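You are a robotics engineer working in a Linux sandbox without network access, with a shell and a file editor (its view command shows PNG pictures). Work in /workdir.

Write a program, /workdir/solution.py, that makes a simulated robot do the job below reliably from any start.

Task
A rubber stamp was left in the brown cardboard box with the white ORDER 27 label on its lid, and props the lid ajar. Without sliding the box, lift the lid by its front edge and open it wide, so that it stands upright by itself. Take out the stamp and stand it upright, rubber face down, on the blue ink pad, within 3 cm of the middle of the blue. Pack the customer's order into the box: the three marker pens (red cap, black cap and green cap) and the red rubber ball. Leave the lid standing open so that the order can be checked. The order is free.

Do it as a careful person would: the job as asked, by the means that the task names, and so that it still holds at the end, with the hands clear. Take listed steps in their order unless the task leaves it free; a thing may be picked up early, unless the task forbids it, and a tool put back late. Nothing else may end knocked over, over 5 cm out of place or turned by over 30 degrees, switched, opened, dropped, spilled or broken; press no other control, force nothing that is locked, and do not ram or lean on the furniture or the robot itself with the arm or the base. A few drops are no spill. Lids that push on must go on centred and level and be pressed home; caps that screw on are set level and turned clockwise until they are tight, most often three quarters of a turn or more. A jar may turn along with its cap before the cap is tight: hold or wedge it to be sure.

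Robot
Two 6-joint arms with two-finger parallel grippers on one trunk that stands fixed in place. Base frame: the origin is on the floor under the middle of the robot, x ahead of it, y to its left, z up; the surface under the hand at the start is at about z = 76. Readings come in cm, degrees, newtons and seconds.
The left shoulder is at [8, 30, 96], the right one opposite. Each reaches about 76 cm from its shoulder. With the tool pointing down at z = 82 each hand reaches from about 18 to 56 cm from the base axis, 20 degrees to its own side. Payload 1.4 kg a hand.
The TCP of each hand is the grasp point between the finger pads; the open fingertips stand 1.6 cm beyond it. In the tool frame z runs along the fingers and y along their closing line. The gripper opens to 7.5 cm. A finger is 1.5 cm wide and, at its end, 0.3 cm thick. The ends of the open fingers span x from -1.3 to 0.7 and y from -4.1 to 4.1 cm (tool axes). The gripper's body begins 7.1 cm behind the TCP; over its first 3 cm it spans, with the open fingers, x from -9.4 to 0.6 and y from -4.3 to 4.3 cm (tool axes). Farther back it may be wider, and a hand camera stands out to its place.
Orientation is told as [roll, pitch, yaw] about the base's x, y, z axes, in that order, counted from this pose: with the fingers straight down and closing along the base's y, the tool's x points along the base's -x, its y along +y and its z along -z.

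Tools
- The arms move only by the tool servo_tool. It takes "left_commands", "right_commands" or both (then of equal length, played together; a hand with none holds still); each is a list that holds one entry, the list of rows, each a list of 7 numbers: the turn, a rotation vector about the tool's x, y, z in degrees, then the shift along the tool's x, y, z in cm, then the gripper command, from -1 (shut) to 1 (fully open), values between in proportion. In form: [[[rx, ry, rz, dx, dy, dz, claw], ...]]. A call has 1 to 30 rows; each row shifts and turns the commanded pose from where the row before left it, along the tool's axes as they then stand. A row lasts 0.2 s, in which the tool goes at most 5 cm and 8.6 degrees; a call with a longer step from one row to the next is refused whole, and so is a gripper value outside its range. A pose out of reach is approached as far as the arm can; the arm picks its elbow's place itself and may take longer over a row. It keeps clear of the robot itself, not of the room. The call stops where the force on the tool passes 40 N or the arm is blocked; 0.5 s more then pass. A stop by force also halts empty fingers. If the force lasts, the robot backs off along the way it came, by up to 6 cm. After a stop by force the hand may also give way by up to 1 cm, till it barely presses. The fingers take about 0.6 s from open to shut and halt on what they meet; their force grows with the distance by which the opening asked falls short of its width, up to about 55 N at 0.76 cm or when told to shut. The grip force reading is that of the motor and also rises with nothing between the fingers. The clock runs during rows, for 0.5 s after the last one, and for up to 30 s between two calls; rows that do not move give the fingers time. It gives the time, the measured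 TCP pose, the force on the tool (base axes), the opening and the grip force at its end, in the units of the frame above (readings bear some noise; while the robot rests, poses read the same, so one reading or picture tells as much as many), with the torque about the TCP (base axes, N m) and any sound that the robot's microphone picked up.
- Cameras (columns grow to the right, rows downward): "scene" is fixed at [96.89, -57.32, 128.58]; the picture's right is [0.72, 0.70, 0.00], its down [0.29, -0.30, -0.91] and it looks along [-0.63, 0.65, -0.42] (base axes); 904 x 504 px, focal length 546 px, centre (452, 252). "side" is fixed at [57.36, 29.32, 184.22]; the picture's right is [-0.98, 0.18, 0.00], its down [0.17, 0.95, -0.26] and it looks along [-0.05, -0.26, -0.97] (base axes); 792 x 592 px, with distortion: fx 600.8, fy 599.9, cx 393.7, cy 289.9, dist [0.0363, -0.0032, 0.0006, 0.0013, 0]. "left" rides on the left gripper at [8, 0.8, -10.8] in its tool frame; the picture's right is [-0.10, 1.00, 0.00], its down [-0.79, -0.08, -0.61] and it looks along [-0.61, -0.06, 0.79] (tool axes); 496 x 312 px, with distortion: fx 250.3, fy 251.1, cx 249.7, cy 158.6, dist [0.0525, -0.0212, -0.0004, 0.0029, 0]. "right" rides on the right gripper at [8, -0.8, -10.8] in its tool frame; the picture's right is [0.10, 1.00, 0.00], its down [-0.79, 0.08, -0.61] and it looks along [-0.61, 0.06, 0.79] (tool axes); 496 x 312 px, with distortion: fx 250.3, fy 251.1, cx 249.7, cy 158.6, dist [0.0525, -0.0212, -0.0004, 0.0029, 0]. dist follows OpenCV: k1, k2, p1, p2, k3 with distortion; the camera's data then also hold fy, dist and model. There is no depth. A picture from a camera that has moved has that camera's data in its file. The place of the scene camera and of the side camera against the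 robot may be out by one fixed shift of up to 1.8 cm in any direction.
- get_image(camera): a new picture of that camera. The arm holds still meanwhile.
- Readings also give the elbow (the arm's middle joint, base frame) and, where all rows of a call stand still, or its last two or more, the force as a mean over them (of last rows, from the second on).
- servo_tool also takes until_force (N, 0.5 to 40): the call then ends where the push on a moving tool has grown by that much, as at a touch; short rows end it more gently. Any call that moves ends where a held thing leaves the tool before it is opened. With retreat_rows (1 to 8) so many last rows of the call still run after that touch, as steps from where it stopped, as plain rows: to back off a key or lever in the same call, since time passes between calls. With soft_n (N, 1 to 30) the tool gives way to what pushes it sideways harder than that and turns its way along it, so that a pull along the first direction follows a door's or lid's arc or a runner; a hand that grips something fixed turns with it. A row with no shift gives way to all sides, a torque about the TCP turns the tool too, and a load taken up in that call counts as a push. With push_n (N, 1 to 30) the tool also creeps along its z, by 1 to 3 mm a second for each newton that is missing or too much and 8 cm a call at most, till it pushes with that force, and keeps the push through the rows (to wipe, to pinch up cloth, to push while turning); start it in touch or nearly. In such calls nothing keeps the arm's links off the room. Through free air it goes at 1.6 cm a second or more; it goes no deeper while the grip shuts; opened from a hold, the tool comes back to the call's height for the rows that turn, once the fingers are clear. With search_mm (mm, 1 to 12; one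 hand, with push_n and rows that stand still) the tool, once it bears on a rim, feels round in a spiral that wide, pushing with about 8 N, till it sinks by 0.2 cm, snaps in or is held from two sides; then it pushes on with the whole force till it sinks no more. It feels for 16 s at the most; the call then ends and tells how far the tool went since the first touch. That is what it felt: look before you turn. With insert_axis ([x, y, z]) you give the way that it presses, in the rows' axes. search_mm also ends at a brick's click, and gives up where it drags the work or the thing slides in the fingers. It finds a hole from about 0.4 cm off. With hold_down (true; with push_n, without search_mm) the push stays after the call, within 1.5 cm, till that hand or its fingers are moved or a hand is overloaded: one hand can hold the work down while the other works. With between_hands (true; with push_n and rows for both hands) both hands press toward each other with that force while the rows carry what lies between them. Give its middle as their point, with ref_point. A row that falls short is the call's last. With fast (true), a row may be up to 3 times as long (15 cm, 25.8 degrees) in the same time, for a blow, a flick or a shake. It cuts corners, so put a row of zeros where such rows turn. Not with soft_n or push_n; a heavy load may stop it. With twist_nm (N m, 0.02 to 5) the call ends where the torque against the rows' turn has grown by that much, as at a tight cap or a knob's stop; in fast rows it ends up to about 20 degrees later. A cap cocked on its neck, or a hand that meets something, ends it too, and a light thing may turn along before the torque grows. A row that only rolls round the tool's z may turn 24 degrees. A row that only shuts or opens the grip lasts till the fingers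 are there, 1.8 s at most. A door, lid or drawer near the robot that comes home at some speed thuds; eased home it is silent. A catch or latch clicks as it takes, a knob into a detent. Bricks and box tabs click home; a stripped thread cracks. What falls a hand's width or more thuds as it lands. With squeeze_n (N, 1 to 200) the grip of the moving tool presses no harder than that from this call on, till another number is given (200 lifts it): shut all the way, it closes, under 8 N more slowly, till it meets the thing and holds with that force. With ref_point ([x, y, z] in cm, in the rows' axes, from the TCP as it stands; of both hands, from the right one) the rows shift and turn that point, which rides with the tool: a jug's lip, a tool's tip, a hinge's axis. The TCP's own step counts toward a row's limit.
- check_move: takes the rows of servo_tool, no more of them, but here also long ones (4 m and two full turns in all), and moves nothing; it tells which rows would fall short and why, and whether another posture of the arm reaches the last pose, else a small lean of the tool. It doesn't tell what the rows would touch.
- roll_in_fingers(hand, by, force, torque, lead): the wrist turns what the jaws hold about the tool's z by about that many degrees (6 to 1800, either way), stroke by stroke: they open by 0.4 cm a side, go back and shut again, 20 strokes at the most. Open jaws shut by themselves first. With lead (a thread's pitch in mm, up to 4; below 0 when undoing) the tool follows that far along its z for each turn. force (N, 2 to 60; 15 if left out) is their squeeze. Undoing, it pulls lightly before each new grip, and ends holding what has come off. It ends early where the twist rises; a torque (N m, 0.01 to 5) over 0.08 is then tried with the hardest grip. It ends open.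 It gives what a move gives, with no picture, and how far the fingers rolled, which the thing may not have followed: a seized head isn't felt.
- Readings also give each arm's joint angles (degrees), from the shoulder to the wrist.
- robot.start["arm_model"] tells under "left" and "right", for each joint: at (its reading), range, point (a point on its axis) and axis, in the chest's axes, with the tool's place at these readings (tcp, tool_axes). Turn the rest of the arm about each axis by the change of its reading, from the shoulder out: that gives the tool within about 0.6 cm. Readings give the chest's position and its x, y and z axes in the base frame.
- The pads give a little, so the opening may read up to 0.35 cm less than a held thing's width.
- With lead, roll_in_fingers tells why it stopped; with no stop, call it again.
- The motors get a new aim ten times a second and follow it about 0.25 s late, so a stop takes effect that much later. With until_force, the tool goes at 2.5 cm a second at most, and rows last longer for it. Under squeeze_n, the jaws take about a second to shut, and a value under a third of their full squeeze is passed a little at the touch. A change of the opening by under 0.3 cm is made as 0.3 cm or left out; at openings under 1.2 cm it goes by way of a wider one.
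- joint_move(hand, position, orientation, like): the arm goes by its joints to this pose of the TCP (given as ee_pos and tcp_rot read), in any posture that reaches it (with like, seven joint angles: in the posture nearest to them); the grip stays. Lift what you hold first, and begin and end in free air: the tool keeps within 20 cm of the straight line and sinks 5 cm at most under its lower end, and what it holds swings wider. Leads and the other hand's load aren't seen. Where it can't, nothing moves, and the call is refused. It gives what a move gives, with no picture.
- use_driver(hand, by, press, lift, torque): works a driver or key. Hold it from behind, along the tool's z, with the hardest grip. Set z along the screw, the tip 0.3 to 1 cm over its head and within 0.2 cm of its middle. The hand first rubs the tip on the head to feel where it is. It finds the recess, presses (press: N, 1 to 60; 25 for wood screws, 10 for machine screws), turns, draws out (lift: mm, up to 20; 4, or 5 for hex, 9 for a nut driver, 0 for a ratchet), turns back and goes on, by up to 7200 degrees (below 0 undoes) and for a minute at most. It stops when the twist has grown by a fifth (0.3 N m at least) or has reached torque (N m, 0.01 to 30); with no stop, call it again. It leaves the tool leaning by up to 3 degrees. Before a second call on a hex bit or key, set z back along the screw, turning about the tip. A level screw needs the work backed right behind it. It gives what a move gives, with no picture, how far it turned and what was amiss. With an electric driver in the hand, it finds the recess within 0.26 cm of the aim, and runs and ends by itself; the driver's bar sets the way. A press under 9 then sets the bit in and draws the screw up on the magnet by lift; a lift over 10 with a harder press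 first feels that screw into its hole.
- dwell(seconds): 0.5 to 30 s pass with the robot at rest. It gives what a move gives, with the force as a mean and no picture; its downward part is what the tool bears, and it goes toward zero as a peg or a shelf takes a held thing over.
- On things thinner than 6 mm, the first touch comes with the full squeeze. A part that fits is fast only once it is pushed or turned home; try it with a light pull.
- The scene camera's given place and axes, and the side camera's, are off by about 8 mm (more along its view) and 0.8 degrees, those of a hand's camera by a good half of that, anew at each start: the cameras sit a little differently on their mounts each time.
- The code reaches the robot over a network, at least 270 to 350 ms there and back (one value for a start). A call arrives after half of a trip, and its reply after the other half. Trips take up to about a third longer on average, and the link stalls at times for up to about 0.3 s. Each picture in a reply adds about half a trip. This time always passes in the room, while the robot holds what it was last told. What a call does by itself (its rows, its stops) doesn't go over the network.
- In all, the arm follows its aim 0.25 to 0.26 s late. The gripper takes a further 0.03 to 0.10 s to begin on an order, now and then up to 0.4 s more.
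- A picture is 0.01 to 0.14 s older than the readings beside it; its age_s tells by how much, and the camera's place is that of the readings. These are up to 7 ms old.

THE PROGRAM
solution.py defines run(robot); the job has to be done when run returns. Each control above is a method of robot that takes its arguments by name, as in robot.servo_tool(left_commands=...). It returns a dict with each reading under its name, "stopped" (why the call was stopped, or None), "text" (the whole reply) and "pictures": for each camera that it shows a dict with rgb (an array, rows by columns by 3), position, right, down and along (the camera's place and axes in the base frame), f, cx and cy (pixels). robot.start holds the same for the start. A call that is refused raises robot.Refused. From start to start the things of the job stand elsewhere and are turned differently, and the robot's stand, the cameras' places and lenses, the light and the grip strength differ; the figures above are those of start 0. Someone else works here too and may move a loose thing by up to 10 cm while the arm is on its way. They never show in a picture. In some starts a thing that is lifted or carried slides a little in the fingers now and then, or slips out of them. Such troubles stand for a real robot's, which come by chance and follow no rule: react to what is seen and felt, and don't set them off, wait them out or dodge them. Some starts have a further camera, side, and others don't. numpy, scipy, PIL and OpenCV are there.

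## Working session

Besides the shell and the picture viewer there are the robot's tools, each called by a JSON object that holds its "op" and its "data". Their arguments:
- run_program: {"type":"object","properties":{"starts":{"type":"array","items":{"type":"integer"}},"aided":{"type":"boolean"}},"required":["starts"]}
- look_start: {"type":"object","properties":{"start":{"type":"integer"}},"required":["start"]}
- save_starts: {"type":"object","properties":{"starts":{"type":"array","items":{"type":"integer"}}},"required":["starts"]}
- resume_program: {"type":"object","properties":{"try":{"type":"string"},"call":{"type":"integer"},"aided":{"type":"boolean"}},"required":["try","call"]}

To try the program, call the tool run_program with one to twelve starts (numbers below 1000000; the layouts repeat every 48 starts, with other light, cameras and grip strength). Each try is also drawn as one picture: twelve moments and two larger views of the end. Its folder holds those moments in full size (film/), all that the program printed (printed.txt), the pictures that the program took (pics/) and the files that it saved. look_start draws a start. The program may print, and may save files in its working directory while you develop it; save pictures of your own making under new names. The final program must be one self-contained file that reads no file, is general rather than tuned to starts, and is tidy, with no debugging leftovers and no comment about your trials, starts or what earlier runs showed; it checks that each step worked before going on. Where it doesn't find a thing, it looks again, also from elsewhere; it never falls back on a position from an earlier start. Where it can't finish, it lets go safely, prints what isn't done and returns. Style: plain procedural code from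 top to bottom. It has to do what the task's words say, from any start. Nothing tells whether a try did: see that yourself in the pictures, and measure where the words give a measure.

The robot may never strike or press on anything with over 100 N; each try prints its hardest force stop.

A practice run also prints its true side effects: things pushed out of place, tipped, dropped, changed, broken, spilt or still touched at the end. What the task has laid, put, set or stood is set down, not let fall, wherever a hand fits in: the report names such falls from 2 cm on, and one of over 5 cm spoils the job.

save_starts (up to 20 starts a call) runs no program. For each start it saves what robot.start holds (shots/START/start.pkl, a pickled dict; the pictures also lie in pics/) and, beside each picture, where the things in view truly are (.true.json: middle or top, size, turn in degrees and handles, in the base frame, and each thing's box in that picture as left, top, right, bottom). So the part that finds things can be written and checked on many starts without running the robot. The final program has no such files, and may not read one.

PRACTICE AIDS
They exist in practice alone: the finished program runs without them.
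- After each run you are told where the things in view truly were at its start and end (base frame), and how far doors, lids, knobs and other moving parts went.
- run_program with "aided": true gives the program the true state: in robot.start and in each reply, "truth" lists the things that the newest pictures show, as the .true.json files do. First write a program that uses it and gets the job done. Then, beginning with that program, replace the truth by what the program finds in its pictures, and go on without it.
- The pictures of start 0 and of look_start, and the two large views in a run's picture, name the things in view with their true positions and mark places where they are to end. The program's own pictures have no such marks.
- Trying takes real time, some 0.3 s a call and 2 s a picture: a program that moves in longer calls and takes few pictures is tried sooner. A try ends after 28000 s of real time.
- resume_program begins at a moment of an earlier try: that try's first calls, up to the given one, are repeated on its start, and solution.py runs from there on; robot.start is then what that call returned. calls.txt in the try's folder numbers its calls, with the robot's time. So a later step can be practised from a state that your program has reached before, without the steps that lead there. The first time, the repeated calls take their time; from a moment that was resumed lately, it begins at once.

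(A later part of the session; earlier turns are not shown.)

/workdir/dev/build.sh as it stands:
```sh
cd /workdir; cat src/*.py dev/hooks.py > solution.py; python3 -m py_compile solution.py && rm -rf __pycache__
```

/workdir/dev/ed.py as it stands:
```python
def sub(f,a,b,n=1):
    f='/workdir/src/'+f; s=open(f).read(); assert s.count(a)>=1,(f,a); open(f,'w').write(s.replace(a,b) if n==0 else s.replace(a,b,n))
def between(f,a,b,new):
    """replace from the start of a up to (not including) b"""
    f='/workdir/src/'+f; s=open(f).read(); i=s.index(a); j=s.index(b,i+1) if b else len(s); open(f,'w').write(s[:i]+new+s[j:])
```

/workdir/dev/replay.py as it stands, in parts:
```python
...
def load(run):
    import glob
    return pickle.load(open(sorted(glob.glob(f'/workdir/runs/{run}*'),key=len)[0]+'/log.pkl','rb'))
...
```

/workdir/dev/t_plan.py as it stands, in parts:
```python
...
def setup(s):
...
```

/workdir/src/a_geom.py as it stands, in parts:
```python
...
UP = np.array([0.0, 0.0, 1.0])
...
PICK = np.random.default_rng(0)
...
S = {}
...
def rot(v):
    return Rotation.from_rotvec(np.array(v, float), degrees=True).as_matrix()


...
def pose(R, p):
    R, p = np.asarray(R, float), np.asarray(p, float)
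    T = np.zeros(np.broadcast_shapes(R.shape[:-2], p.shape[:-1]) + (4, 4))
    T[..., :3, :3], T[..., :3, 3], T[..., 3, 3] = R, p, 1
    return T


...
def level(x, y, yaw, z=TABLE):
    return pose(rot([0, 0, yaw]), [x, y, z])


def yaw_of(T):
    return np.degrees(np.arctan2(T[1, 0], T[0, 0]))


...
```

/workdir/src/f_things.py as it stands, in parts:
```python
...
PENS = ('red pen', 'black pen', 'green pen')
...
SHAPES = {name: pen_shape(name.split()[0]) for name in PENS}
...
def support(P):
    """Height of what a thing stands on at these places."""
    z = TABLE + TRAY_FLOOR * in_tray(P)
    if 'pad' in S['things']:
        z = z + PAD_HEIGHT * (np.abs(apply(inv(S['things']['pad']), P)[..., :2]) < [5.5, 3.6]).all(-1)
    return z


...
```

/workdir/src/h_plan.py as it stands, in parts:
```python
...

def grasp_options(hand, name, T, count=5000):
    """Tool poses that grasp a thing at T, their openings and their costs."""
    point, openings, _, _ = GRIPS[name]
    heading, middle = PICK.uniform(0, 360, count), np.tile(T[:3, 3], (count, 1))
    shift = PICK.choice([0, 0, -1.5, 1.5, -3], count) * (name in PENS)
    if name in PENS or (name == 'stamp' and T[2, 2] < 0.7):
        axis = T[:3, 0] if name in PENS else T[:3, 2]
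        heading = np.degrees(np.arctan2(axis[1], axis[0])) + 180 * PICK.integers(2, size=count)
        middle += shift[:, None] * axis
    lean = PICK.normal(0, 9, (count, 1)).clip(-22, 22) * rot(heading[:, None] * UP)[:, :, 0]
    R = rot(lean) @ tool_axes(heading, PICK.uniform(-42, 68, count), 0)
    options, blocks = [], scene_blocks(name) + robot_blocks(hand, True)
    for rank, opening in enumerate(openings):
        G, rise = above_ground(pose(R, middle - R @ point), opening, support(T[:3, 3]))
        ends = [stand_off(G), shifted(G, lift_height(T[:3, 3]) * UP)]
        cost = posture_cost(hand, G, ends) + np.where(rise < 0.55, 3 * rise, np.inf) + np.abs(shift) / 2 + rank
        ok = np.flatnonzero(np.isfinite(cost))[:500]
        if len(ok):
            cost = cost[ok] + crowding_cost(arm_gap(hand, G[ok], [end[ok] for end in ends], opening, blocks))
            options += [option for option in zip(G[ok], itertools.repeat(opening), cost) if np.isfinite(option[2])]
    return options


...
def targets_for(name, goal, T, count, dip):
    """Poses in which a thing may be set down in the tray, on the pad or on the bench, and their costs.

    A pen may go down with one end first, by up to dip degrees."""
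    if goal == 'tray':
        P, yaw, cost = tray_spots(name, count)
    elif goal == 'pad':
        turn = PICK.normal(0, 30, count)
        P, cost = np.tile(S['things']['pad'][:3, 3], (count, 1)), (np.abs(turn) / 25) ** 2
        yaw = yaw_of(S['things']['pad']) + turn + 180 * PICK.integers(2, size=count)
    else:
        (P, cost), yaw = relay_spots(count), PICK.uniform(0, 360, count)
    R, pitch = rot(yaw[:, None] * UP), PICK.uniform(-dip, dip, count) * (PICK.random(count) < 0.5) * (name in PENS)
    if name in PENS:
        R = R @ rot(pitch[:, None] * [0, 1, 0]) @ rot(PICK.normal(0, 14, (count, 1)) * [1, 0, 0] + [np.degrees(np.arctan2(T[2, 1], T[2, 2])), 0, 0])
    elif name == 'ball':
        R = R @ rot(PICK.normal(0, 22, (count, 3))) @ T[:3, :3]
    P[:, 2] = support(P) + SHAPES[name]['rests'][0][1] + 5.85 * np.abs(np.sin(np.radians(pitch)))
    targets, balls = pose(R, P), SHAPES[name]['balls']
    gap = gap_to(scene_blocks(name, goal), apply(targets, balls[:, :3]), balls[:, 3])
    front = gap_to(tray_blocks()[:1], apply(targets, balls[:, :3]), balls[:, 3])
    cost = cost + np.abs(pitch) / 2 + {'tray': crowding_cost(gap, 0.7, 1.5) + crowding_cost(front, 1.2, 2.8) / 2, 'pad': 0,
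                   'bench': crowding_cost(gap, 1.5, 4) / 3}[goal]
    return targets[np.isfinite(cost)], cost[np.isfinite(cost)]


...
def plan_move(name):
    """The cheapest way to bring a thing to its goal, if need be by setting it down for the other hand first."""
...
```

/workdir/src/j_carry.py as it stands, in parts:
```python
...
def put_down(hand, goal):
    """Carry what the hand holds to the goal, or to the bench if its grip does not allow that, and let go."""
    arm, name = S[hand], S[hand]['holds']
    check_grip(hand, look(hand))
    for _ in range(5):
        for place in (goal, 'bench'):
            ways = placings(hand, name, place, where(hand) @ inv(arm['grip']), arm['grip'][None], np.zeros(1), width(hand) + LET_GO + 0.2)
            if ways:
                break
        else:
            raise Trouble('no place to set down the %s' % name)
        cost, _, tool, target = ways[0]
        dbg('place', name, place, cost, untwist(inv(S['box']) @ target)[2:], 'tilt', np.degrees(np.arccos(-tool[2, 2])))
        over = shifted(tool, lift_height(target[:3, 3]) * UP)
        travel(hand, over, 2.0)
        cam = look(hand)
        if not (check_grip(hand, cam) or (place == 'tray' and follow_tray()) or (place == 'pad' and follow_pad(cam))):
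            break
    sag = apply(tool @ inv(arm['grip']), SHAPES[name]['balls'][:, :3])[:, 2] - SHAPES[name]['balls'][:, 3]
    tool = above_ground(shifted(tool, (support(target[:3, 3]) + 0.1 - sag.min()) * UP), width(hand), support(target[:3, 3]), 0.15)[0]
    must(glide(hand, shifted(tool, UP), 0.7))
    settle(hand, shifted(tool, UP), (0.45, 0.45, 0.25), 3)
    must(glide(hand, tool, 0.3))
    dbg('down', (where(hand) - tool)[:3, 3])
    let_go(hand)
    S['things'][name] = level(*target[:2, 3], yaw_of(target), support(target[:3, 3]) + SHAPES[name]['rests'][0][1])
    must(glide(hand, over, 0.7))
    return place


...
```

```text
truly, parts that move: box lid turns from 0 (shut) to 98 (open) degrees: 7.7 at the start, 7.7 to 95.8 on the way, 93.2 at the end; lid right flap turns from 73 (shut) to 0 (open) degrees: 0 at the start, 0 to 0 on the way, 0 at the end; lid right flap turns from 73 (shut) to 0 (open) degrees: 0 at the start, 0 to 0 on the way, 0 at the end; lid right back tab turns from 88 (shut) to 0 (open) degrees: 0 at the start, 0 to 0 on the way, 0 at the end; lid right back tab turns from 88 (shut) to 0 (open) degrees: 0 at the start, 0 to 0 on the way, 0 at the end; lid right corner tab turns from 85 (shut) to 0 (open) degrees: 0 at the start, 0 to 0 on the way, 0 at the end; lid right corner tab turns from 85 (shut) to 0 (open) degrees: 0 at the start, 0 to 0 on the way, 0 at the end; tray right flap turns from 90 (shut) to 0 (open) degrees: -0 at the start, -0 to -0 on the way, -0 at the end
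The lid stands open, the stamp is on the pad and the order is packed.

start 138: the program ran to its end; ended at 565 s after 216 calls; force stops 0; side effects: none; picture: runs/021_start138/film.png
truly, at the start (base frame, cm): box lid middle [60.3, -15.0, 82.3], turned to 7.7 degrees (shut 0.0, open 98.0); ink pad top [52.4, 33.0, 77.4], turned 90.0 degrees; marker pen middle [42.0, 7.0, 76.9], turned 0.0 degrees; marker pen middle [52.0, 9.0, 76.9], turned -115.0 degrees; marker pen middle [46.0, -35.0, 76.9], turned 0.0 degrees; rubber ball middle [36.6, 16.9, 78.2], turned -76.0 degrees; ink pad middle [48.8, 33.0, 76.8], turned 90.0 degrees; order box middle [59.9, -15.0, 78.9], turned 0.0 degrees; lid right back tab middle [63.1, 35.7, 76.1], turned to 0.0 degrees (shut 88.0, open 0.0); lid right back tab middle [63.4, 35.2, 76.3], turned to 0.0 degrees (shut 88.0, open 0.0); lid right flap middle [62.8, 20.9, 76.1], turned to 0.0 degrees (shut 73.0, open 0.0); lid right flap middle [63.3, 20.4, 76.3], turned to 0.0 degrees (shut 73.0, open 0.0); tray right flap middle [64.0, 51.0, 76.3], turned to -0.0 degrees (shut 90.0, open 0.0); tray right flap middle [63.8, 51.5, 76.1], turned to 0.0 degrees (shut 90.0, open 0.0); lid right corner tab middle [62.7, 7.3, 76.1], turned to 0.0 degrees (shut 85.0, open 0.0); lid right corner tab middle [63.3, 6.8, 76.3], turned to 0.0 degrees (shut 85.0, open 0.0)
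truly, at the end (base frame, cm): box lid middle [77.4, -15.0, 87.7], turned to 95.0 degrees (shut 0.0, open 98.0); rubber stamp middle [52.0, 32.6, 81.3], turned -73.0 degrees; ink pad top [52.4, 33.0, 77.4], turned 90.0 degrees; marker pen middle [57.1, -19.9, 77.1], turned 2.0 degrees; order box tray top [60.0, -15.0, 76.2], turned 0.0 degrees; marker pen middle [58.3, -15.6, 77.1], turned 180.0 degrees; marker pen middle [60.4, -12.6, 77.1], turned -1.0 degrees; rubber ball middle [54.9, -8.7, 78.4], turned -100.0 degrees; ink pad middle [48.8, 33.0, 76.8], turned 90.0 degrees; order box middle [60.0, -15.0, 78.9], turned 0.0 degrees; box lid middle [46.9, -69.4, 93.6], turned to -0.0 degrees (shut 0.0, open 98.0); box lid middle [47.1, -70.3, 100.1], turned to -0.0 degrees (shut 0.0, open 98.0); box lid middle [46.6, -68.4, 112.9], turned to -0.0 degrees (shut 0.0, open 98.0); box lid middle [47.0, -70.3, 87.2], turned to -0.0 degrees (shut 0.0, open 98.0); box lid middle [46.8, -70.8, 106.5], turned to -0.0 degrees (shut 0.0, open 98.0); lid right back tab middle [63.1, 35.7, 76.1], turned to 0.0 degrees (shut 88.0, open 0.0)
truly, parts that move: box lid turns from 0 (shut) to 98 (open) degrees: 7.7 at the start, 7.7 to 96.6 on the way, 95 at the end; lid right back tab turns from 88 (shut) to 0 (open) degrees: 0 at the start, 0 to 0 on the way, 0 at the end; lid right back tab turns from 88 (shut) to 0 (open) degrees: 0 at the start, 0 to 0 on the way, 0 at the end; lid right flap turns from 73 (shut) to 0 (open) degrees: 0 at the start, 0 to 0 on the way, 0 at the end; lid right flap turns from 73 (shut) to 0 (open) degrees: 0 at the start, 0 to 0 on the way, 0 at the end; tray right flap turns from 90 (shut) to 0 (open) degrees: -0 at the start, -0 to -0 on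 the way, -0 at the end; tray right flap turns from 90 (shut) to 0 (open) degrees: 0 at the start, 0 to 0 on the way, 0 at the end; lid right corner tab turns from 85 (shut) to 0 (open) degrees: 0 at the start, 0 to 0 on the way, 0 at the end
The lid stands open, the stamp is on the pad and the order is packed.

start 139: the program ran to its end; ended at 545 s after 207 calls; force stops 0; side effects: none; picture: runs/021_start139/film.png
truly, at the start (base frame, cm): box lid middle [60.3, -5.0, 82.3], turned to 7.7 degrees (shut 0.0, open 98.0); ink pad top [47.1, 43.6, 77.4], turned -155.0 degrees; marker pen middle [42.0, 17.0, 76.9], turned 0.0 degrees; marker pen middle [52.0, 19.0, 76.9], turned -115.0 degrees; marker pen middle [46.0, -25.0, 76.9], turned 0.0 degrees; rubber ball middle [36.0, 35.1, 78.2], turned -23.0 degrees; ink pad middle [48.6, 40.3, 76.8], turned -155.0 degrees; lid right flap middle [62.8, 30.9, 76.1], turned to 0.0 degrees (shut 73.0, open 0.0); lid right flap middle [63.3, 30.4, 76.3], turned to 0.0 degrees (shut 73.0, open 0.0); lid right corner tab middle [62.7, 17.3, 76.1], turned to 0.0 degrees (shut 85.0, open 0.0); lid right corner tab middle [63.3, 16.8, 76.3], turned to 0.0 degrees (shut 85.0, open 0.0); box lid middle [46.9, -59.4, 93.6], turned to -0.0 degrees (shut 0.0, open 98.0); lid right back tab middle [63.4, 45.2, 76.3], turned to 0.0 degrees (shut 88.0, open 0.0); lid right back tab middle [63.1, 45.7, 76.1], turned to 0.0 degrees (shut 88.0, open 0.0); box lid middle [47.0, -60.3, 87.2], turned to -0.0 degrees (shut 0.0, open 98.0); box lid middle [47.2, -59.6, 80.8], turned to -0.0 degrees (shut 0.0, open 98.0)
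truly, at the end (base frame, cm): box lid middle [77.2, -5.0, 87.8], turned to 94.2 degrees (shut 0.0, open 98.0); rubber stamp middle [46.9, 43.7, 81.3], turned 7.0 degrees; ink pad top [47.1, 43.6, 77.4], turned -155.0 degrees; marker pen middle [56.6, -6.1, 77.1], turned -2.0 degrees; order box tray top [60.0, -5.0, 76.2], turned 0.0 degrees; marker pen middle [56.9, -2.5, 77.1], turned -173.0 degrees; marker pen middle [57.7, -10.0, 77.1], turned 1.0 degrees; rubber ball middle [57.9, 1.7, 78.4], turned -158.0 degrees; ink pad middle [48.6, 40.3, 76.8], turned -155.0 degrees; box lid middle [46.9, -59.4, 93.6], turned to -0.0 degrees (shut 0.0, open 98.0); box lid middle [47.1, -60.3, 100.1], turned to -0.0 degrees (shut 0.0, open 98.0); box lid middle [47.0, -60.3, 87.2], turned to -0.0 degrees (shut 0.0, open 98.0); box lid middle [46.8, -60.8, 106.5], turned to -0.0 degrees (shut 0.0, open 98.0); box lid middle [46.6, -58.4, 112.9], turned to -0.0 degrees (shut 0.0, open 98.0); box lid middle [47.2, -59.6, 80.8], turned to -0.0 degrees (shut 0.0, open 98.0); takeaway box middle [46.4, -57.7, 117.5], turned 177.0 degrees
truly, parts that move: box lid turns from 0 (shut) to 98 (open) degrees: 7.7 at the start, 7.7 to 94.4 on the way, 94.2 at the end; lid right flap turns from 73 (shut) to 0 (open) degrees: 0 at the start, 0 to 0 on the way, 0 at the end; lid right flap turns from 73 (shut) to 0 (open) degrees: 0 at the start, 0 to 0 on the way, 0 at the end; lid right corner tab turns from 85 (shut) to 0 (open) degrees: 0 at the start, 0 to 0 on the way, 0 at the end; lid right corner tab turns from 85 (shut) to 0 (open) degrees: 0 at the start, 0 to 0 on the way, 0 at the end; box lid turns from 0 (shut) to 98 (open) degrees: -0 at the start, -0 to -0 on the way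, -0 at the end; lid right back tab turns from 88 (shut) to 0 (open) degrees: 0 at the start, 0 to 0 on the way, 0 at the end; lid right back tab turns from 88 (shut) to 0 (open) degrees: 0 at the start, 0 to 0 on the way, 0 at the end
The lid stands open, the stamp is on the pad and the order is packed.

start 140: the program ran to its end; ended at 548 s after 207 calls; force stops 0; side effects: none; picture: runs/021_start140/film.png
truly, at the start (base frame, cm): box lid middle [60.3, -5.0, 82.3], turned to 7.7 degrees (shut 0.0, open 98.0); ink pad top [47.9, 40.3, 77.4], turned 11.0 degrees; marker pen middle [42.0, 17.0, 76.9], turned 0.0 degrees; marker pen middle [52.0, 19.0, 76.9], turned -115.0 degrees; marker pen middle [46.0, -25.0, 76.9], turned 0.0 degrees; rubber ball middle [51.7, 30.1, 78.2], turned 84.0 degrees; ink pad middle [47.2, 43.9, 76.8], turned 11.0 degrees; lid right flap middle [62.8, 30.9, 76.1], turned to 0.0 degrees (shut 73.0, open 0.0); lid right flap middle [63.3, 30.4, 76.3], turned to 0.0 degrees (shut 73.0, open 0.0); lid right corner tab middle [62.7, 17.3, 76.1], turned to 0.0 degrees (shut 85.0, open 0.0); lid right corner tab middle [63.3, 16.8, 76.3], turned to 0.0 degrees (shut 85.0, open 0.0); box lid middle [46.9, -59.4, 93.6], turned to -0.0 degrees (shut 0.0, open 98.0); box lid middle [47.0, -60.3, 87.2], turned to -0.0 degrees (shut 0.0, open 98.0); box lid middle [47.2, -59.6, 80.8], turned to -0.0 degrees (shut 0.0, open 98.0); order box middle [59.9, -5.0, 78.9], turned 0.0 degrees; takeaway box middle [46.8, -59.6, 78.9], turned 176.0 degrees
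truly, at the end (base frame, cm): box lid middle [77.5, -5.0, 87.7], turned to 95.6 degrees (shut 0.0, open 98.0); rubber stamp middle [48.1, 40.1, 81.3], turned 8.0 degrees; ink pad top [47.9, 40.3, 77.4], turned 12.0 degrees; marker pen middle [57.6, -9.5, 77.1], turned 2.0 degrees; order box tray top [60.0, -5.0, 76.2], turned 0.0 degrees; marker pen middle [57.9, -6.1, 77.1], turned 176.0 degrees; marker pen middle [57.1, -3.1, 77.1], turned -1.0 degrees; rubber ball middle [57.5, 1.6, 78.4], turned -10.0 degrees; ink pad middle [47.2, 43.9, 76.8], turned 12.0 degrees; box lid middle [46.9, -59.4, 93.6], turned to -0.0 degrees (shut 0.0, open 98.0); box lid middle [47.1, -60.3, 100.1], turned to -0.0 degrees (shut 0.0, open 98.0); box lid middle [47.0, -60.3, 87.2], turned to -0.0 degrees (shut 0.0, open 98.0); box lid middle [46.8, -60.8, 106.5], turned to -0.0 degrees (shut 0.0, open 98.0); box lid middle [46.6, -58.4, 112.9], turned to -0.0 degrees (shut 0.0, open 98.0); box lid middle [47.2, -59.6, 80.8], turned to -0.0 degrees (shut 0.0, open 98.0); box lid middle [46.8, -57.7, 119.4], turned to -0.0 degrees (shut 0.0, open 98.0)
truly, parts that move: box lid turns from 0 (shut) to 98 (open) degrees: 7.7 at the start, 7.7 to 95.9 on the way, 95.6 at the end; lid right flap turns from 73 (shut) to 0 (open) degrees: 0 at the start, 0 to 0 on the way, 0 at the end; lid right flap turns from 73 (shut) to 0 (open) degrees: 0 at the start, 0 to 0 on the way, 0 at the end; lid right corner tab turns from 85 (shut) to 0 (open) degrees: 0 at the start, 0 to 0 on the way, 0 at the end; lid right corner tab turns from 85 (shut) to 0 (open) degrees: 0 at the start, 0 to 0 on the way, 0 at the end; box lid turns from 0 (shut) to 98 (open) degrees: -0 at the start, -0 to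 -0 on the way, -0 at the end; box lid turns from 0 (shut) to 98 (open) degrees: -0 at the start, -0 to -0 on the way, -0 at the end; box lid turns from 0 (shut) to 98 (open) degrees: -0 at the start, -0 to -0 on the way, -0 at the end
The lid stands open, the stamp is on the pad and the order is packed.

start 142: the program ran to its end; ended at 597 s after 224 calls; force stops 0; side effects: none; picture: runs/021_start142/film.png
truly, at the start (base frame, cm): box lid middle [60.3, -15.0, 82.3], turned to 7.7 degrees (shut 0.0, open 98.0); ink pad top [45.0, 30.0, 77.4], turned 38.0 degrees; marker pen middle [42.0, 7.0, 76.9], turned 0.0 degrees; marker pen middle [52.0, 9.0, 76.9], turned -115.0 degrees; marker pen middle [46.0, -35.0, 76.9], turned 0.0 degrees; rubber ball middle [40.3, 16.3, 78.2], turned 58.0 degrees; ink pad middle [42.8, 32.8, 76.8], turned 38.0 degrees; order box middle [59.9, -15.0, 78.9], turned 0.0 degrees; lid right back tab middle [63.1, 35.7, 76.1], turned to 0.0 degrees (shut 88.0, open 0.0); lid right back tab middle [63.4, 35.2, 76.3], turned to 0.0 degrees (shut 88.0, open 0.0); lid right flap middle [62.8, 20.9, 76.1], turned to 0.0 degrees (shut 73.0, open 0.0); lid right flap middle [63.3, 20.4, 76.3], turned to 0.0 degrees (shut 73.0, open 0.0); tray right flap middle [64.0, 51.0, 76.3], turned to -0.0 degrees (shut 90.0, open 0.0); tray right flap middle [63.8, 51.5, 76.1], turned to 0.0 degrees (shut 90.0, open 0.0); lid right corner tab middle [62.7, 7.3, 76.1], turned to 0.0 degrees (shut 85.0, open 0.0); lid right corner tab middle [63.3, 6.8, 76.3], turned to 0.0 degrees (shut 85.0, open 0.0)
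truly, at the end (base frame, cm): box lid middle [77.8, -15.0, 87.4], turned to 97.6 degrees (shut 0.0, open 98.0); rubber stamp middle [44.6, 29.0, 81.3], turned -126.0 degrees; ink pad top [45.0, 30.0, 77.4], turned 38.0 degrees; marker pen middle [58.0, -19.8, 77.1], turned 1.0 degrees; order box tray top [60.0, -15.0, 76.2], turned 0.0 degrees; marker pen middle [59.5, -15.7, 77.1], turned 179.0 degrees; marker pen middle [59.9, -13.0, 77.1], turned 2.0 degrees; rubber ball middle [56.0, -9.1, 78.4], turned 83.0 degrees; ink pad middle [42.8, 32.8, 76.8], turned 38.0 degrees; order box middle [59.9, -15.0, 78.9], turned 0.0 degrees; box lid middle [46.9, -69.4, 93.6], turned to -0.0 degrees (shut 0.0, open 98.0); box lid middle [47.1, -70.3, 100.1], turned to -0.0 degrees (shut 0.0, open 98.0); lid right back tab middle [63.1, 35.7, 76.1], turned to 0.0 degrees (shut 88.0, open 0.0); takeaway box middle [46.7, -70.3, 98.2], turned 176.0 degrees; lid right back tab middle [63.4, 35.2, 76.3], turned to 0.0 degrees (shut 88.0, open 0.0); box lid middle [46.6, -68.4, 112.9], turned to -0.0 degrees (shut 0.0, open 98.0)
truly, parts that move: box lid turns from 0 (shut) to 98 (open) degrees: 7.7 at the start, 7.7 to 97.8 on the way, 97.6 at the end; lid right back tab turns from 88 (shut) to 0 (open) degrees: 0 at the start, 0 to 0 on the way, 0 at the end; lid right back tab turns from 88 (shut) to 0 (open) degrees: 0 at the start, 0 to 0 on the way, 0 at the end; lid right flap turns from 73 (shut) to 0 (open) degrees: 0 at the start, 0 to 0 on the way, 0 at the end; lid right flap turns from 73 (shut) to 0 (open) degrees: 0 at the start, 0 to 0 on the way, 0 at the end; tray right flap turns from 90 (shut) to 0 (open) degrees: -0 at the start, -0 to -0 on the way, -0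 at the end; tray right flap turns from 90 (shut) to 0 (open) degrees: 0 at the start, 0 to 0 on the way, 0 at the end; lid right corner tab turns from 85 (shut) to 0 (open) degrees: 0 at the start, 0 to 0 on the way, 0 at the end
The lid stands open, the stamp is on the pad and the order is packed.

start 143: the program ran to its end; ended at 567 s after 227 calls; force stops 0; side effects: none; picture: runs/021_start143/film.png
truly, at the start (base frame, cm): box lid middle [60.3, -10.0, 82.3], turned to 7.7 degrees (shut 0.0, open 98.0); ink pad top [38.7, 38.0, 77.4], turned -129.0 degrees; marker pen middle [42.0, 12.0, 76.9], turned 0.0 degrees; marker pen middle [52.0, 14.0, 76.9], turned -115.0 degrees; marker pen middle [46.0, -30.0, 76.9], turned 0.0 degrees; rubber ball middle [38.7, 17.0, 78.2], turned 82.0 degrees; ink pad middle [41.5, 35.7, 76.8], turned -129.0 degrees; lid right flap middle [62.8, 25.9, 76.1], turned to 0.0 degrees (shut 73.0, open 0.0); lid right flap middle [63.3, 25.4, 76.3], turned to 0.0 degrees (shut 73.0, open 0.0); lid right back tab middle [63.4, 40.2, 76.3], turned to 0.0 degrees (shut 88.0, open 0.0); lid right back tab middle [63.1, 40.7, 76.1], turned to 0.0 degrees (shut 88.0, open 0.0); order box middle [59.9, -10.0, 78.9], turned 0.0 degrees; lid right corner tab middle [62.7, 12.3, 76.1], turned to 0.0 degrees (shut 85.0, open 0.0); lid right corner tab middle [63.3, 11.8, 76.3], turned to 0.0 degrees (shut 85.0, open 0.0); box lid middle [46.9, -64.4, 93.6], turned to -0.0 degrees (shut 0.0, open 98.0); box lid middle [47.0, -65.3, 87.2], turned to -0.0 degrees (shut 0.0, open 98.0)
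truly, at the end (base frame, cm): box lid middle [78.0, -10.0, 87.4], turned to 97.8 degrees (shut 0.0, open 98.0); rubber stamp middle [38.3, 38.4, 81.3], turned 44.0 degrees; ink pad top [38.7, 38.0, 77.4], turned -129.0 degrees; marker pen middle [57.1, -11.2, 77.1], turned -3.0 degrees; order box tray top [60.1, -10.0, 76.2], turned 0.0 degrees; marker pen middle [58.9, -14.6, 77.1], turned -179.0 degrees; marker pen middle [59.3, -7.7, 77.1], turned -2.0 degrees; rubber ball middle [55.6, -3.5, 78.4], turned 70.0 degrees; ink pad middle [41.5, 35.7, 76.8], turned -129.0 degrees; box lid middle [46.9, -64.4, 93.6], turned to -0.0 degrees (shut 0.0, open 98.0); box lid middle [47.1, -65.3, 100.1], turned to -0.0 degrees (shut 0.0, open 98.0); box lid middle [47.0, -65.3, 87.2], turned to -0.0 degrees (shut 0.0, open 98.0); box lid middle [46.6, -63.4, 112.9], turned to -0.0 degrees (shut 0.0, open 98.0); box lid middle [46.8, -65.8, 106.5], turned to -0.0 degrees (shut 0.0, open 98.0); box lid middle [47.2, -64.6, 80.8], turned to -0.0 degrees (shut 0.0, open 98.0); order box middle [60.0, -10.0, 78.9], turned 0.0 degrees
truly, parts that move: box lid turns from 0 (shut) to 98 (open) degrees: 7.7 at the start, 7.7 to 7.7 on the way, 7.7 at the end; lid right flap turns from 73 (shut) to 0 (open) degrees: 0 at the start, 0 to 0 on the way, 0 at the end; lid right flap turns from 73 (shut) to 0 (open) degrees: 0 at the start, 0 to 0 on the way, 0 at the end; lid right back tab turns from 88 (shut) to 0 (open) degrees: 0 at the start, 0 to 0 on the way, 0 at the end; lid right back tab turns from 88 (shut) to 0 (open) degrees: 0 at the start, 0 to 0 on the way, 0 at the end; lid right corner tab turns from 85 (shut) to 0 (open) degrees: 0 at the start, 0 to 0 on the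 way, 0 at the end; lid right corner tab turns from 85 (shut) to 0 (open) degrees: 0 at the start, 0 to 0 on the way, 0 at the end; box lid turns from 0 (shut) to 98 (open) degrees: -0 at the start, -0 to -0 on the way, -0 at the end
The lid stands open, the stamp is on the pad and the order is packed.
```

```bash
cd /workdir; for d in runs/021_*; do echo "== $d $(grep -c 'plan ' $d/out.txt) plans; $(tail -1 $d/out.txt)"; grep 'TROUBLE\|STOPPED\|SOUND\|Traceback\|nudge' $d/out.txt | cut -c1-160; done
```

```text
== runs/021_start132 6 plans; cpu 84
== runs/021_start133 6 plans; cpu 100
== runs/021_start134 5 plans; cpu 104
== runs/021_start136 7 plans; cpu 90
== runs/021_start137 5 plans; cpu 95
== runs/021_start138 6 plans; cpu 94
== runs/021_start139 5 plans; cpu 96
== runs/021_start140 5 plans; cpu 92
== runs/021_start142 6 plans; cpu 105
== runs/021_start143 6 plans; cpu 102
== runs/021_start172 5 plans; cpu 80
== runs/021_start220 6 plans; cpu 80
```

```bash
cd /workdir && ls runs | wc -l; grep -H 'STOPPED' runs/0[12]*/out.txt | sed 's/runs\///; s/\/out.txt//' | cut -c1-150 | grep -v '020_start124' | tail -30
```

```text
84
016_start49:[71 180s] STOPPED stopped in row 12 (right hand): the held thing left the tool; the commanded pose is now the measured one
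016_start62:[180 495s] STOPPED stopped in row 6 (right hand): the held thing left the tool; the commanded pose is now the measured one
016_start66:[192 506s] STOPPED stopped in row 7 (right hand): the held thing left the tool; the commanded pose is now the measured one
016_start79:[187 498s] STOPPED stopped in row 9 (right hand): the held thing left the tool; the commanded pose is now the measured one
018_start51:[149 395s] STOPPED stopped in row 3 (left hand): the held thing left the tool; the commanded pose is now the measured one
018_start51:[231 606s] STOPPED stopped in row 2 (left hand): the held thing left the tool; the commanded pose is now the measured one
018_start51:[250 658s] STOPPED stopped in row 1 (left hand): the held thing left the tool; the commanded pose is now the measured one
018_start74:[239 648s] STOPPED stopped in row 7 (right hand): the held thing left the tool; the commanded pose is now the measured one
019_start74:[219 590s] STOPPED stopped in row 9 (right hand): the held thing left the tool; the commanded pose is now the measured one
020_start130:[175 466s] STOPPED stopped in row 30 (right hand): the held thing left the tool; the commanded pose is now the measured one
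```

```bash
cd /workdir && for r in 016_start49:71 016_start62:180 016_start66:192 016_start79:187 018_start74:239 019_start74:219 020_start130:175; do d=${r%:*}; n=${r#*:}; echo "== $d"; grep -v ' find \| view \| tray ' runs/$d/out.txt | grep -B4 -A6 "^\[$n .*STOPPED" | cut -c1-130; done; ls runs | sed 's/_start/ /' | awk '{a[$1]=a[$1]" "$2} END{for(k in a) print k, a[k]}' | sort
```

```text
== 016_start49
[55 133s] lid 98.5
[64 164s] plan stamp right pad 6.87 6.0 tilt 59.76
[69 178s] at [ 0.08  0.3  -0.  ]
[70 180s] closed 2.98 34.9
[71 180s] STOPPED stopped in row 12 (right hand): the held thing left the tool; the commanded pose is now the measured one
[71 184s] TROUBLE see_to a move was stopped: stopped in row 12 (right hand): the held thing left the tool; the commanded pose is n
[84 217s] plan stamp left pad 7.2 6.0 tilt 65.34
[92 241s] plan stamp left pad 7.09 6.0 tilt 65.34
[100 264s] at [0.07 0.01 0.13]
[101 266s] closed 2.98 35.2
[103 270s] grip stamp 2.98 [ 0.4  0.4 -3. ] [1.37 0.66 0.85 0.99] [1.25 0.62 0.81 0.75]
== 016_start62
[159 432s] down [-0.25 -0.26  0.01]
[176 490s] at [-0.1  -0.32 -0.03]
[177 492s] closed 1.87 29.2
[179 495s] grip black pen 1.87 [-0.2  0.2 -3. ] [1.31 0.43 0.95 1.  ] [1.26 0.39 0.88 1.  ]
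[180 495s] STOPPED stopped in row 6 (right hand): the held thing left the tool; the commanded pose is now the measured one
[180 498s] TROUBLE see_to a move was stopped: stopped in row 6 (right hand): the held thing left the tool; the commanded pose is n
[198 547s] at [-0.15  0.02 -0.09]
[199 549s] closed 1.58 26.8
[201 552s] grip black pen 1.57 [ 0.  -0.4  0. ] [1.25 0.36 0.91 1.  ] [1.17 0.36 0.88 0.8 ]
[203 559s] grip black pen 1.57 [ 0.   0.2 -3. ] [1.26 0.43 1.   0.8 ] [1.18 0.36 0.92 0.8 ]
[206 566s] down [-0.11 -0.22 -0.12]
== 016_start66
[173 463s] grip black pen 1.87 [-0.2  0.  -3. ] [1.09 0.36 1.   0.46] [0.92 0.36 0.65 0.31]
[176 470s] down [ 0.03 -0.13 -0.1 ]
[190 503s] at [0.03 0.2  0.  ]
[191 506s] closed 1.58 26.9
[192 506s] STOPPED stopped in row 7 (right hand): the held thing left the tool; the commanded pose is now the measured one
[192 508s] TROUBLE see_to a move was stopped: stopped in row 7 (right hand): the held thing left the tool; the commanded pose is n
[216 559s] at [-0.06 -0.01 -0.08]
[217 561s] closed 1.54 26.9
[219 564s] grip green pen 1.54 [-0.2 -0.2  0. ] [1.07 0.32 0.4  1.  ] [0.91 0.36 0.3  0.8 ]
[221 570s] grip green pen 1.54 [0. 0. 0.] [1.09 0.36 0.86 0.8 ] [1.09 0.36 0.86 0.8 ]
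[225 578s] down [ 0.02 -0.05 -0.04]
== 016_start79
[164 440s] grip red pen 1.57 [-0.4  0.4 -3. ] [1.16 0.36 0.88 0.78] [1.03 0.39 0.83 0.6 ]
[168 448s] down [ 0.15  0.15 -0.23]
[185 496s] at [0.27 0.22 0.09]
[186 498s] closed 1.86 28.3
[187 498s] STOPPED stopped in row 9 (right hand): the held thing left the tool; the commanded pose is now the measured one
[187 502s] TROUBLE see_to a move was stopped: stopped in row 9 (right hand): the held thing left the tool; the commanded pose is n
[198 533s] plan black pen left bench 17.09 4.4 tilt 7.74
[203 553s] at [ 0.42 -0.21 -0.07]
[204 555s] closed 1.57 27.5
[206 558s] grip black pen 1.57 [0. 0. 0.] [1.28 0.46 1.   0.8 ] [1.28 0.46 1.   0.8 ]
[206 558s] place black pen bench 4.62 [-110.07  -26.13   18.57    0.8 ] tilt 0.91
== 018_start74
[186 504s] TROUBLE see_to the red pen cannot be got between the fingers
[221 603s] TROUBLE see_to the red pen cannot be got between the fingers
[237 646s] at [-0.04 -0.01  0.08]
[238 648s] closed 1.87 29.4
[239 648s] STOPPED stopped in row 7 (right hand): the held thing left the tool; the commanded pose is now the measured one
[239 650s] TROUBLE see_to a move was stopped: stopped in row 7 (right hand): the held thing left the tool; the commanded pose is n
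[253 688s] TROUBLE see_to the black pen is not to be seen
[270 723s] at [-0.09  0.07  0.08]
[271 725s] closed 1.55 26.9
[273 728s] grip green pen 1.55 [0. 0. 0.] [1.12 0.32 0.56 1.  ] [1.12 0.32 0.56 1.  ]
[275 733s] grip green pen 1.55 [0.4 0.2 0. ] [1.16 0.39 0.82 0.8 ] [1.03 0.32 0.3  1.  ]
== 019_start74
[194 537s] TROUBLE put_down no place to set down the black pen
[214 584s] at [ 0.23 -0.03  0.18]
[216 587s] closed 1.57 29.8 tips -0.29
[218 590s] grip green pen 1.57 [0. 0. 0.] [1.1  0.29 0.52 1.  ] [1.1  0.29 0.52 1.  ]
[219 590s] STOPPED stopped in row 9 (right hand): the held thing left the tool; the commanded pose is now the measured one
[219 594s] TROUBLE see_to a move was stopped: stopped in row 9 (right hand): the held thing left the tool; the commanded pose is n
[234 624s] at [-0.1  -0.   -0.14]
[236 628s] closed 1.57 27.8 tips -0.08
[238 630s] grip green pen 1.57 [0.2 0.  0. ] [1.13 0.32 0.81 0.8 ] [1.06 0.29 0.38 1.  ]
[240 635s] grip green pen 1.57 [0.  0.4 0. ] [1.14 0.32 0.84 0.8 ] [1.03 0.29 0.28 1.  ]
[243 642s] down [-0.13  0.11  0.09]
== 020_start130
[141 383s] down [-0.1  -0.01 -0.11]
[170 459s] at [ 0.1  -0.11  0.37]
[172 463s] closed 1.57 26.7 tips 0.19
[174 466s] grip black pen 1.57 [-0.4  0.  -3. ] [1.24 0.32 0.93 1.  ] [1.01 0.39 0.84 0.43]
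[175 466s] STOPPED stopped in row 30 (right hand): the held thing left the tool; the commanded pose is now the measured one
[175 475s] TROUBLE see_to a move was stopped: stopped in row 30 (right hand): the held thing left the tool; the commanded pose is 
[193 513s] at [ 0.08 -0.04 -0.02]
[195 516s] closed 1.57 28.1 tips -0.01
[197 519s] grip green pen 1.57 [-0.2 -0.2 -3. ] [1.16 0.32 0.68 1.  ] [1.08 0.32 0.87 0.8 ]
[199 525s] grip green pen 1.57 [ 0.6 -0.6 -3. ] [1.21 0.39 0.91 0.86] [1.11 0.32 0.97 0.8 ]
[203 534s] down [0.08 0.01 0.16]
004  0
005  0 2 3
006  3
007  3
008  3
009  2
010  2
011  2
012  2
013  0 14 28 8
014  1 10 11 13 5 6 7 9
015  1 12 15 18 20 27 30 9
016  49 56 62 66 69 71 72 74 79 81
017  74
018  50 51 52 64 65 67 74 76 87 93
019  100 112 113 115 117 118 51 74 87 93
020  113 120 121 124 125 127 128 129 130 131
021  132 133 134 136 137 138 139 140 142 143 172 220
```

```bash
cd /workdir && cat dev/trace.py; python3 - <<'E'
import pickle
st,log=pickle.load(open('runs/021_start136/log.pkl','rb'))
print(st['truth'][:3] if isinstance(st['truth'],list) else st['truth'])
E
grep -v ' view \| tray ' runs/021_start136/out.txt | grep -B3 -A8 'plan ' | grep 'plan\| at ' 
```

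```text
# trace.py run : truth changes over time
import sys,pickle,glob,numpy as np
st,L=pickle.load(open(glob.glob(f'/workdir/runs/{sys.argv[1]}*')[0]+'/log.pkl','rb')); last={}; tm=0
for i,(n,k,o) in enumerate(L):
    tm=o.get('time',tm)
    if n=='servo_tool' and 'out of reach' in o['text']: print(i+1,[l for l in o['text'].split('\n') if 'out of reach' in l][0][:260])
    for t in o.get('truth') or []:
        if t['name']=='box lid' and t['now']>3: key,v,tol='lid',[t['now']],3 if t['now']<80 else .9
        elif t['name']=='order box': key,v,tol='box',t['centre'][:2]+[t['yaw']/3],.25
        elif t['name']=='ink pad' and 'top' in t: key,v,tol='pad',t['top'][:2],.3
        else: continue
        if key not in last or np.abs(np.subtract(v,last[key])).max()>tol: last[key]=v; print(f'[{i+1} {tm:.0f}s {key} {np.round(v,1)}]',end=' ')
print()
[{'name': 'box lid', 'centre': [60.3, -10.0, 82.3], 'handles': [[47.7, -10.0, 80.5]], 'moves': 'turns', 'axis': [0.0, 1.0, 0.0], 'pivot': [71.6, -10.0, 76.1], 'now': 7.7, 'shut_open': [0.0, 98.0]}, {'name': 'ink pad', 'top': [48.3, 37.4, 77.4], 'size': [9.6, 5.8], 'yaw': -173.0}, {'name': 'marker pen', 'centre': [42.0, 12.0, 76.9], 'size': [13.5, 2.0, 1.8], 'yaw': 0.0, 'tilt': 0, 'foot_top_z': [76.0, 77.8]}]
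[67 166s] plan stamp left pad 7.8 6.0 tilt 65.32
[78 198s] plan stamp left pad 7.11 6.0 tilt 62.01
[83 214s] at [-0.04  0.1   0.17]
```

```bash
cd /workdir && cat > dev/t21.py <<'E'
# jumps of things in the truth while nothing is held
import sys,pickle,glob,numpy as np
for d in sorted(glob.glob(f'/workdir/runs/{sys.argv[1]}')):
    try: st,L=pickle.load(open(d+'/log.pkl','rb'))
    except Exception: continue
    last={}; out=[]; tm=0; heldsince={}
    closed=[]
    for i,(n,k,o) in enumerate([('s',{},st)]+L):
        tm=o.get('time',tm)
        if n=='servo_tool' and 'squeeze_n' in k: closed.append(i)
        for t in o.get('truth') or []:
            if t['name']=='ink pad' and 'top' in t: key,v='pad',t['top']
            elif t['name'] in('order box','rubber ball','rubber stamp') and 'centre' in t: key,v=t['name'],t['centre']
            elif t['name']=='marker pen':
                v=t['centre']; ks=[kk for kk in last if kk.startswith('pen')]
                near=[kk for kk in ks if np.linalg.norm(np.subtract(v,last[kk][0]))<1.0]
                if near: continue
                if len(ks)<3 and (not closed) and i<40: last['pen%d'%len(ks)]=(v,i); continue
                if v[2]<77 :
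                    out.append(f'[{i} pen new {v}]'); last['pen%d'%len(ks)]=(v,i)
                continue
            else: continue
            if key in last:
                v0,i0=last[key]
                if np.linalg.norm(np.subtract(v,v0))>1.5 and not any(i0-8<=c<=i for c in closed if key not in('pad','order box')) and abs(v[2]-v0[2])<.5: out.append(f'[{i0}-{i} {key} {v0}->{v}]')
            last[key]=(v,i)
    print(d.split('/')[-1],' '.join(out)[:260])
E
python3 dev/t21.py '0[12][0189]_*'
```

```text
010_start2 
011_start2 
018_start50 
018_start51 [149 pen new [55.4, 17.5, 76.8]]
018_start52 
018_start64 [119 pen new [42.0, 24.4, 76.9]]
018_start65 
018_start67 
018_start74 [167 pen new [47.3, 11.5, 76.9]] [168 pen new [46.9, 14.2, 76.9]]
018_start76 
018_start87 
018_start93 
019_start100 [163 pen new [42.1, 21.1, 76.9]]
019_start112 
019_start113 [176 pen new [43.7, -43.5, 76.8]] [245 pen new [27.5, -8.3, 76.8]] [246 pen new [24.5, -11.5, 4.1]]
019_start115 [154 pen new [41.1, 13.1, 76.8]]
019_start117 
019_start118 
019_start51 [176 pen new [42.6, -29.0, 76.9]]
019_start74 
019_start87 
019_start93 
020_start113 
020_start120 [197 pen new [49.4, 2.9, 76.9]]
020_start121 
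020_start124 [176-177 order box [42.4, -49.5, 78.9]->[42.5, -29.8, 78.9]] [225-226 rubber ball [48.5, -29.5, 79.3]->[49.0, -26.5, 79.0]] [282-283 order box [42.9, -27.7, 78.9]->[42.9, -37.0, 79.0]] [286-287 order box [42.9, -37.1, 79.0]->[44.5, -38.6, 78.9]] [292-293 order
020_start125 
020_start127 [218 pen new [52.5, 12.1, 76.9]]
020_start128 
020_start129 
020_start130 [156 pen new [52.6, 15.5, 76.9]]
020_start131 [125 pen new [36.7, 22.2, 76.9]]
021_start132 
021_start133 
021_start134 
021_start136 [161 pen new [43.6, 13.6, 76.9]]
021_start137 
021_start138 
021_start139 
021_start140 
021_start142 
021_start143 
021_start172 
021_start220 
```

```bash
cd /workdir && cat dev/t_plan.py | head -40; cat > dev/t22.py <<'E'
exec(open('/workdir/dev/t_plan.py').read().split("if __name__")[0])
for s in [int(a) for a in sys.argv[1:]]:
    for where_,xy in (('tray',(-12.6,0)),('bench',(-20,16))):
      o=f'{s} {where_} '
      for yaw in range(0,360,60):
        setup(s); B=S['box']; S['bench']=[T[:3,3] for T in S['things'].values()]; S['lid']=92
        if where_=='bench': xy=(-28,8)
        S['things']['stamp']=B@pose(rot([0,0,yaw])@rot([90,0,0]),[xy[0],xy[1],1.52+(0.1 if where_=='tray' else -0.1)])
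        o+=f'| {yaw}: '
        for k in range(3):
            try: p=plan_move('stamp')
            except Trouble as e: o+='FAIL'; break
            S['things']['stamp']=p['target']
            o+=f"{p['hand'][0]}{p['cost']:.0f}{p['goal'][0]} "
            if p['goal']!='bench': break
      print(o,flush=True)
E
(OMP_NUM_THREADS=1 OPENBLAS_NUM_THREADS=1 python3 dev/t22.py 0 2 > /tmp/a.txt 2>&1 & OMP_NUM_THREADS=1 OPENBLAS_NUM_THREADS=1 python3 dev/t22.py 6 28 > /tmp/b.txt 2>&1; wait); cat /tmp/a.txt /tmp/b.txt
```

```text
exec(open('/workdir/dev/replay.py').read())
import sys
def setup(s):
    st=start(s); take_over(Fake(st)); B=S['box']=box_truth(truth(s)); tr=S['things']
    for t in truth(s):
        if t['name']=='marker pen':
            y=apply(inv(B),t['centre'])[1]; tr[('green' if y<0 else 'red' if y<23 else 'black')+' pen']=level(*t['centre'][:2],t['yaw'],76.9)
        if t['name']=='rubber ball': tr['ball']=level(*t['centre'][:2],0,78.25)
        if t['name']=='ink pad' and 'top' in t: tr['pad']=level(*t['top'][:2],t['yaw'],77.45)
    S['bench']=[T[:3,3] for T in tr.values()]
    S['reply']=dict(st)
    for h in SIDE: S['reply'][h+'_ee_pos']=home(h)[:3,3]; S['reply'][h+'_tcp_rot']=[0,-10,30*(h=='left')]
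    return B
def tilt(T): return round(np.degrees(np.arccos(-T[2,2])))
if __name__=='__main__':
  for s in [int(a) for a in sys.argv[1:]]:
    B=setup(s); t0=time.time(); o=f'{s} {B[:2,3].round()} '
    o+=str(plan_hook(7.7)[1:]).replace('np.float64','')+'\n   '
    S['lid']=86; S['things']['stamp']=B@level(-12.6,0,-90,6.3)
    for name in ('stamp','ball')+PENS:
        for k in range(3):
            try: p=plan_move(name)
            except Trouble as e: o+=f'FAIL {name}; '; S['things'].pop(name); break
            S['things'][name]=p['target']; Q=inv(B)@p['target']
            o+=f"{name[:3]} {p['hand'][0]} {p['goal'][:1]} c{p['cost']:.1f} t{tilt(p['grasp'])} ({Q[0,3]:.0f},{Q[1,3]:.0f},{yaw_of(Q):.0f}); "
            if p['goal']!='bench': break
    print(o,'%.0fs'%(time.time()-t0),flush=True)
0 tray | 0: r19b l2p | 60: FAIL| 120: FAIL| 180: FAIL| 240: r29b l2p | 300: r24b l2p 
0 bench | 0: FAIL| 60: FAIL| 120: l19p | 180: FAIL| 240: l7p | 300: l6p 
2 tray | 0: r15b l2p | 60: FAIL| 120: FAIL| 180: l10p | 240: r21b l2p | 300: r21b l1p 
2 bench | 0: FAIL| 60: FAIL| 120: l14p | 180: FAIL| 240: l6p | 300: l7p 
6 tray | 0: FAIL| 60: FAIL| 120: FAIL| 180: FAIL| 240: FAIL| 300: FAIL
6 bench | 0: FAIL| 60: FAIL| 120: FAIL| 180: FAIL| 240: l6p | 300: l7p 
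28 tray | 0: r20b r4p | 60: FAIL| 120: FAIL| 180: FAIL| 240: r28b r4p | 300: r27b r4p 
28 bench | 0: FAIL| 60: FAIL| 120: FAIL| 180: FAIL| 240: r7p | 300: r20b r4p 
```

```bash
cd /workdir && cp -r src /tmp/src_021 && python3 - <<'E'
exec(open('/workdir/dev/ed.py').read())
sub('h_plan.py','''    shift = PICK.choice([0, 0, -1.5, 1.5, -3], count) * (name in PENS)
    if name in PENS or (name == 'stamp' and T[2, 2] < 0.7):
        axis = T[:3, 0] if name in PENS else T[:3, 2]
        heading = np.degrees(np.arctan2(axis[1], axis[0])) + 180 * PICK.integers(2, size=count)
''','''    shift = PICK.choice([0, 0, -1.5, 1.5, -3], count) * (name in PENS)
    skew = PICK.normal(0, 18, count).clip(-35, 35) * toppled(name, T)
    if name in PENS or toppled(name, T):
        axis = T[:3, 0] if name in PENS else T[:3, 2]
        heading = np.degrees(np.arctan2(axis[1], axis[0])) + 180 * PICK.integers(2, size=count) + skew
''')
sub('h_plan.py','''+ np.abs(shift) / 2 + rank
''','''+ np.abs(shift) / 2 + np.abs(skew) / 8 + rank
''')
sub('h_plan.py','''def grasp_options(''','''def toppled(name, T):
    return name == 'stamp' and T[2, 2] < 0.7


def grasp_options(''')
between('h_plan.py','''    R, pitch = rot(yaw[:, None] * UP), PICK''','''    targets, balls = pose(R, P)''','''    turns, heights = (np.array(part) for part in zip(*SHAPES[name]['rests']))
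    rest = PICK.integers(len(heights), size=count) * (goal == 'bench' and toppled(name, T))
    pitch = PICK.uniform(-dip, dip, count) * (PICK.random(count) < 0.5) * (name in PENS)
    R = rot(yaw[:, None] * UP) @ turns[rest]
    if name in PENS:
        roll = PICK.normal(np.degrees(np.arctan2(T[2, 1], T[2, 2])), 14, count)
        R = R @ rot(pitch[:, None] * [0, 1, 0]) @ rot(roll[:, None] * [1, 0, 0])
    elif name == 'ball':
        R = R @ rot(PICK.normal(0, 22, (count, 3))) @ T[:3, :3]
    else:
        R = R @ rot(180 * PICK.integers(2, size=(count, 1)) * UP)
        cost = cost + (rest > 0) * (12 + 10 * R[:, 0, 2])
    P[:, 2] = support(P) + heights[rest] + 5.85 * np.abs(np.sin(np.radians(pitch)))
''')
sub('h_plan.py','''    A pen may go down with one end first, by up to dip degrees."""''','''    A pen may go down with one end first, by up to dip degrees. A toppled stamp may be laid down again,
    best with its knob towards the robot, from where it can be stood up."""''')
sub('j_carry.py','''    S['things'][name] = level(*target[:2, 3], yaw_of(target), support(target[:3, 3]) + SHAPES[name]['rests'][0][1])
''','''    height = support(target[:3, 3]) + SHAPES[name]['rests'][0][1]
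    S['things'][name] = target if name == 'stamp' else level(*target[:2, 3], yaw_of(target), height)
''')
E
sh dev/build.sh; sed -i 's/range(0,360,60)/range(0,360,45)/' dev/t22.py
(OMP_NUM_THREADS=1 OPENBLAS_NUM_THREADS=1 python3 dev/t22.py 0 2 > /tmp/a.txt 2>&1 & OMP_NUM_THREADS=1 OPENBLAS_NUM_THREADS=1 python3 dev/t22.py 6 28 > /tmp/b.txt 2>&1; wait); cat /tmp/a.txt /tmp/b.txt
```

```text
0 tray | 0: r23b l2p | 45: r50b l10p | 90: r39b l7p | 135: r42b l8p | 180: l22p | 225: l20p | 270: l16p | 315: r26b l2p 
0 bench | 0: r30b l3p | 45: l53b r25b l2p | 90: r44b l14p | 135: l30b l8p | 180: l18p | 225: l8p | 270: l8p | 315: l8p 
2 tray | 0: r16b l2p | 45: r27b l8p | 90: r35b l12p | 135: r36b l11p | 180: l10p | 225: l15p | 270: l9p | 315: l23p 
2 bench | 0: l21p | 45: r25b l7p | 90: l29b l9p | 135: l18p | 180: l15p | 225: l7p | 270: l7p | 315: l8p 
6 tray | 0: r25b l3p | 45: r47b l8p | 90: r34b l7p | 135: r33b l6p | 180: r43b l7p | 225: r30b l7p | 270: r18b l2p | 315: r26b l2p 
6 bench | 0: r25b l3p | 45: r33b l8p | 90: l28b l8p | 135: l26b l7p | 180: l16p | 225: l7p | 270: l7p | 315: l10p 
28 tray | 0: r13p | 45: r19p | 90: r32b r11p | 135: r21p | 180: r14p | 225: r14p | 270: r14p | 315: r16p 
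28 bench | 0: r18p | 45: r31b r12p | 90: r35b r15p | 135: r35b r11p | 180: r15p | 225: r9p | 270: r12p | 315: r13p 
```

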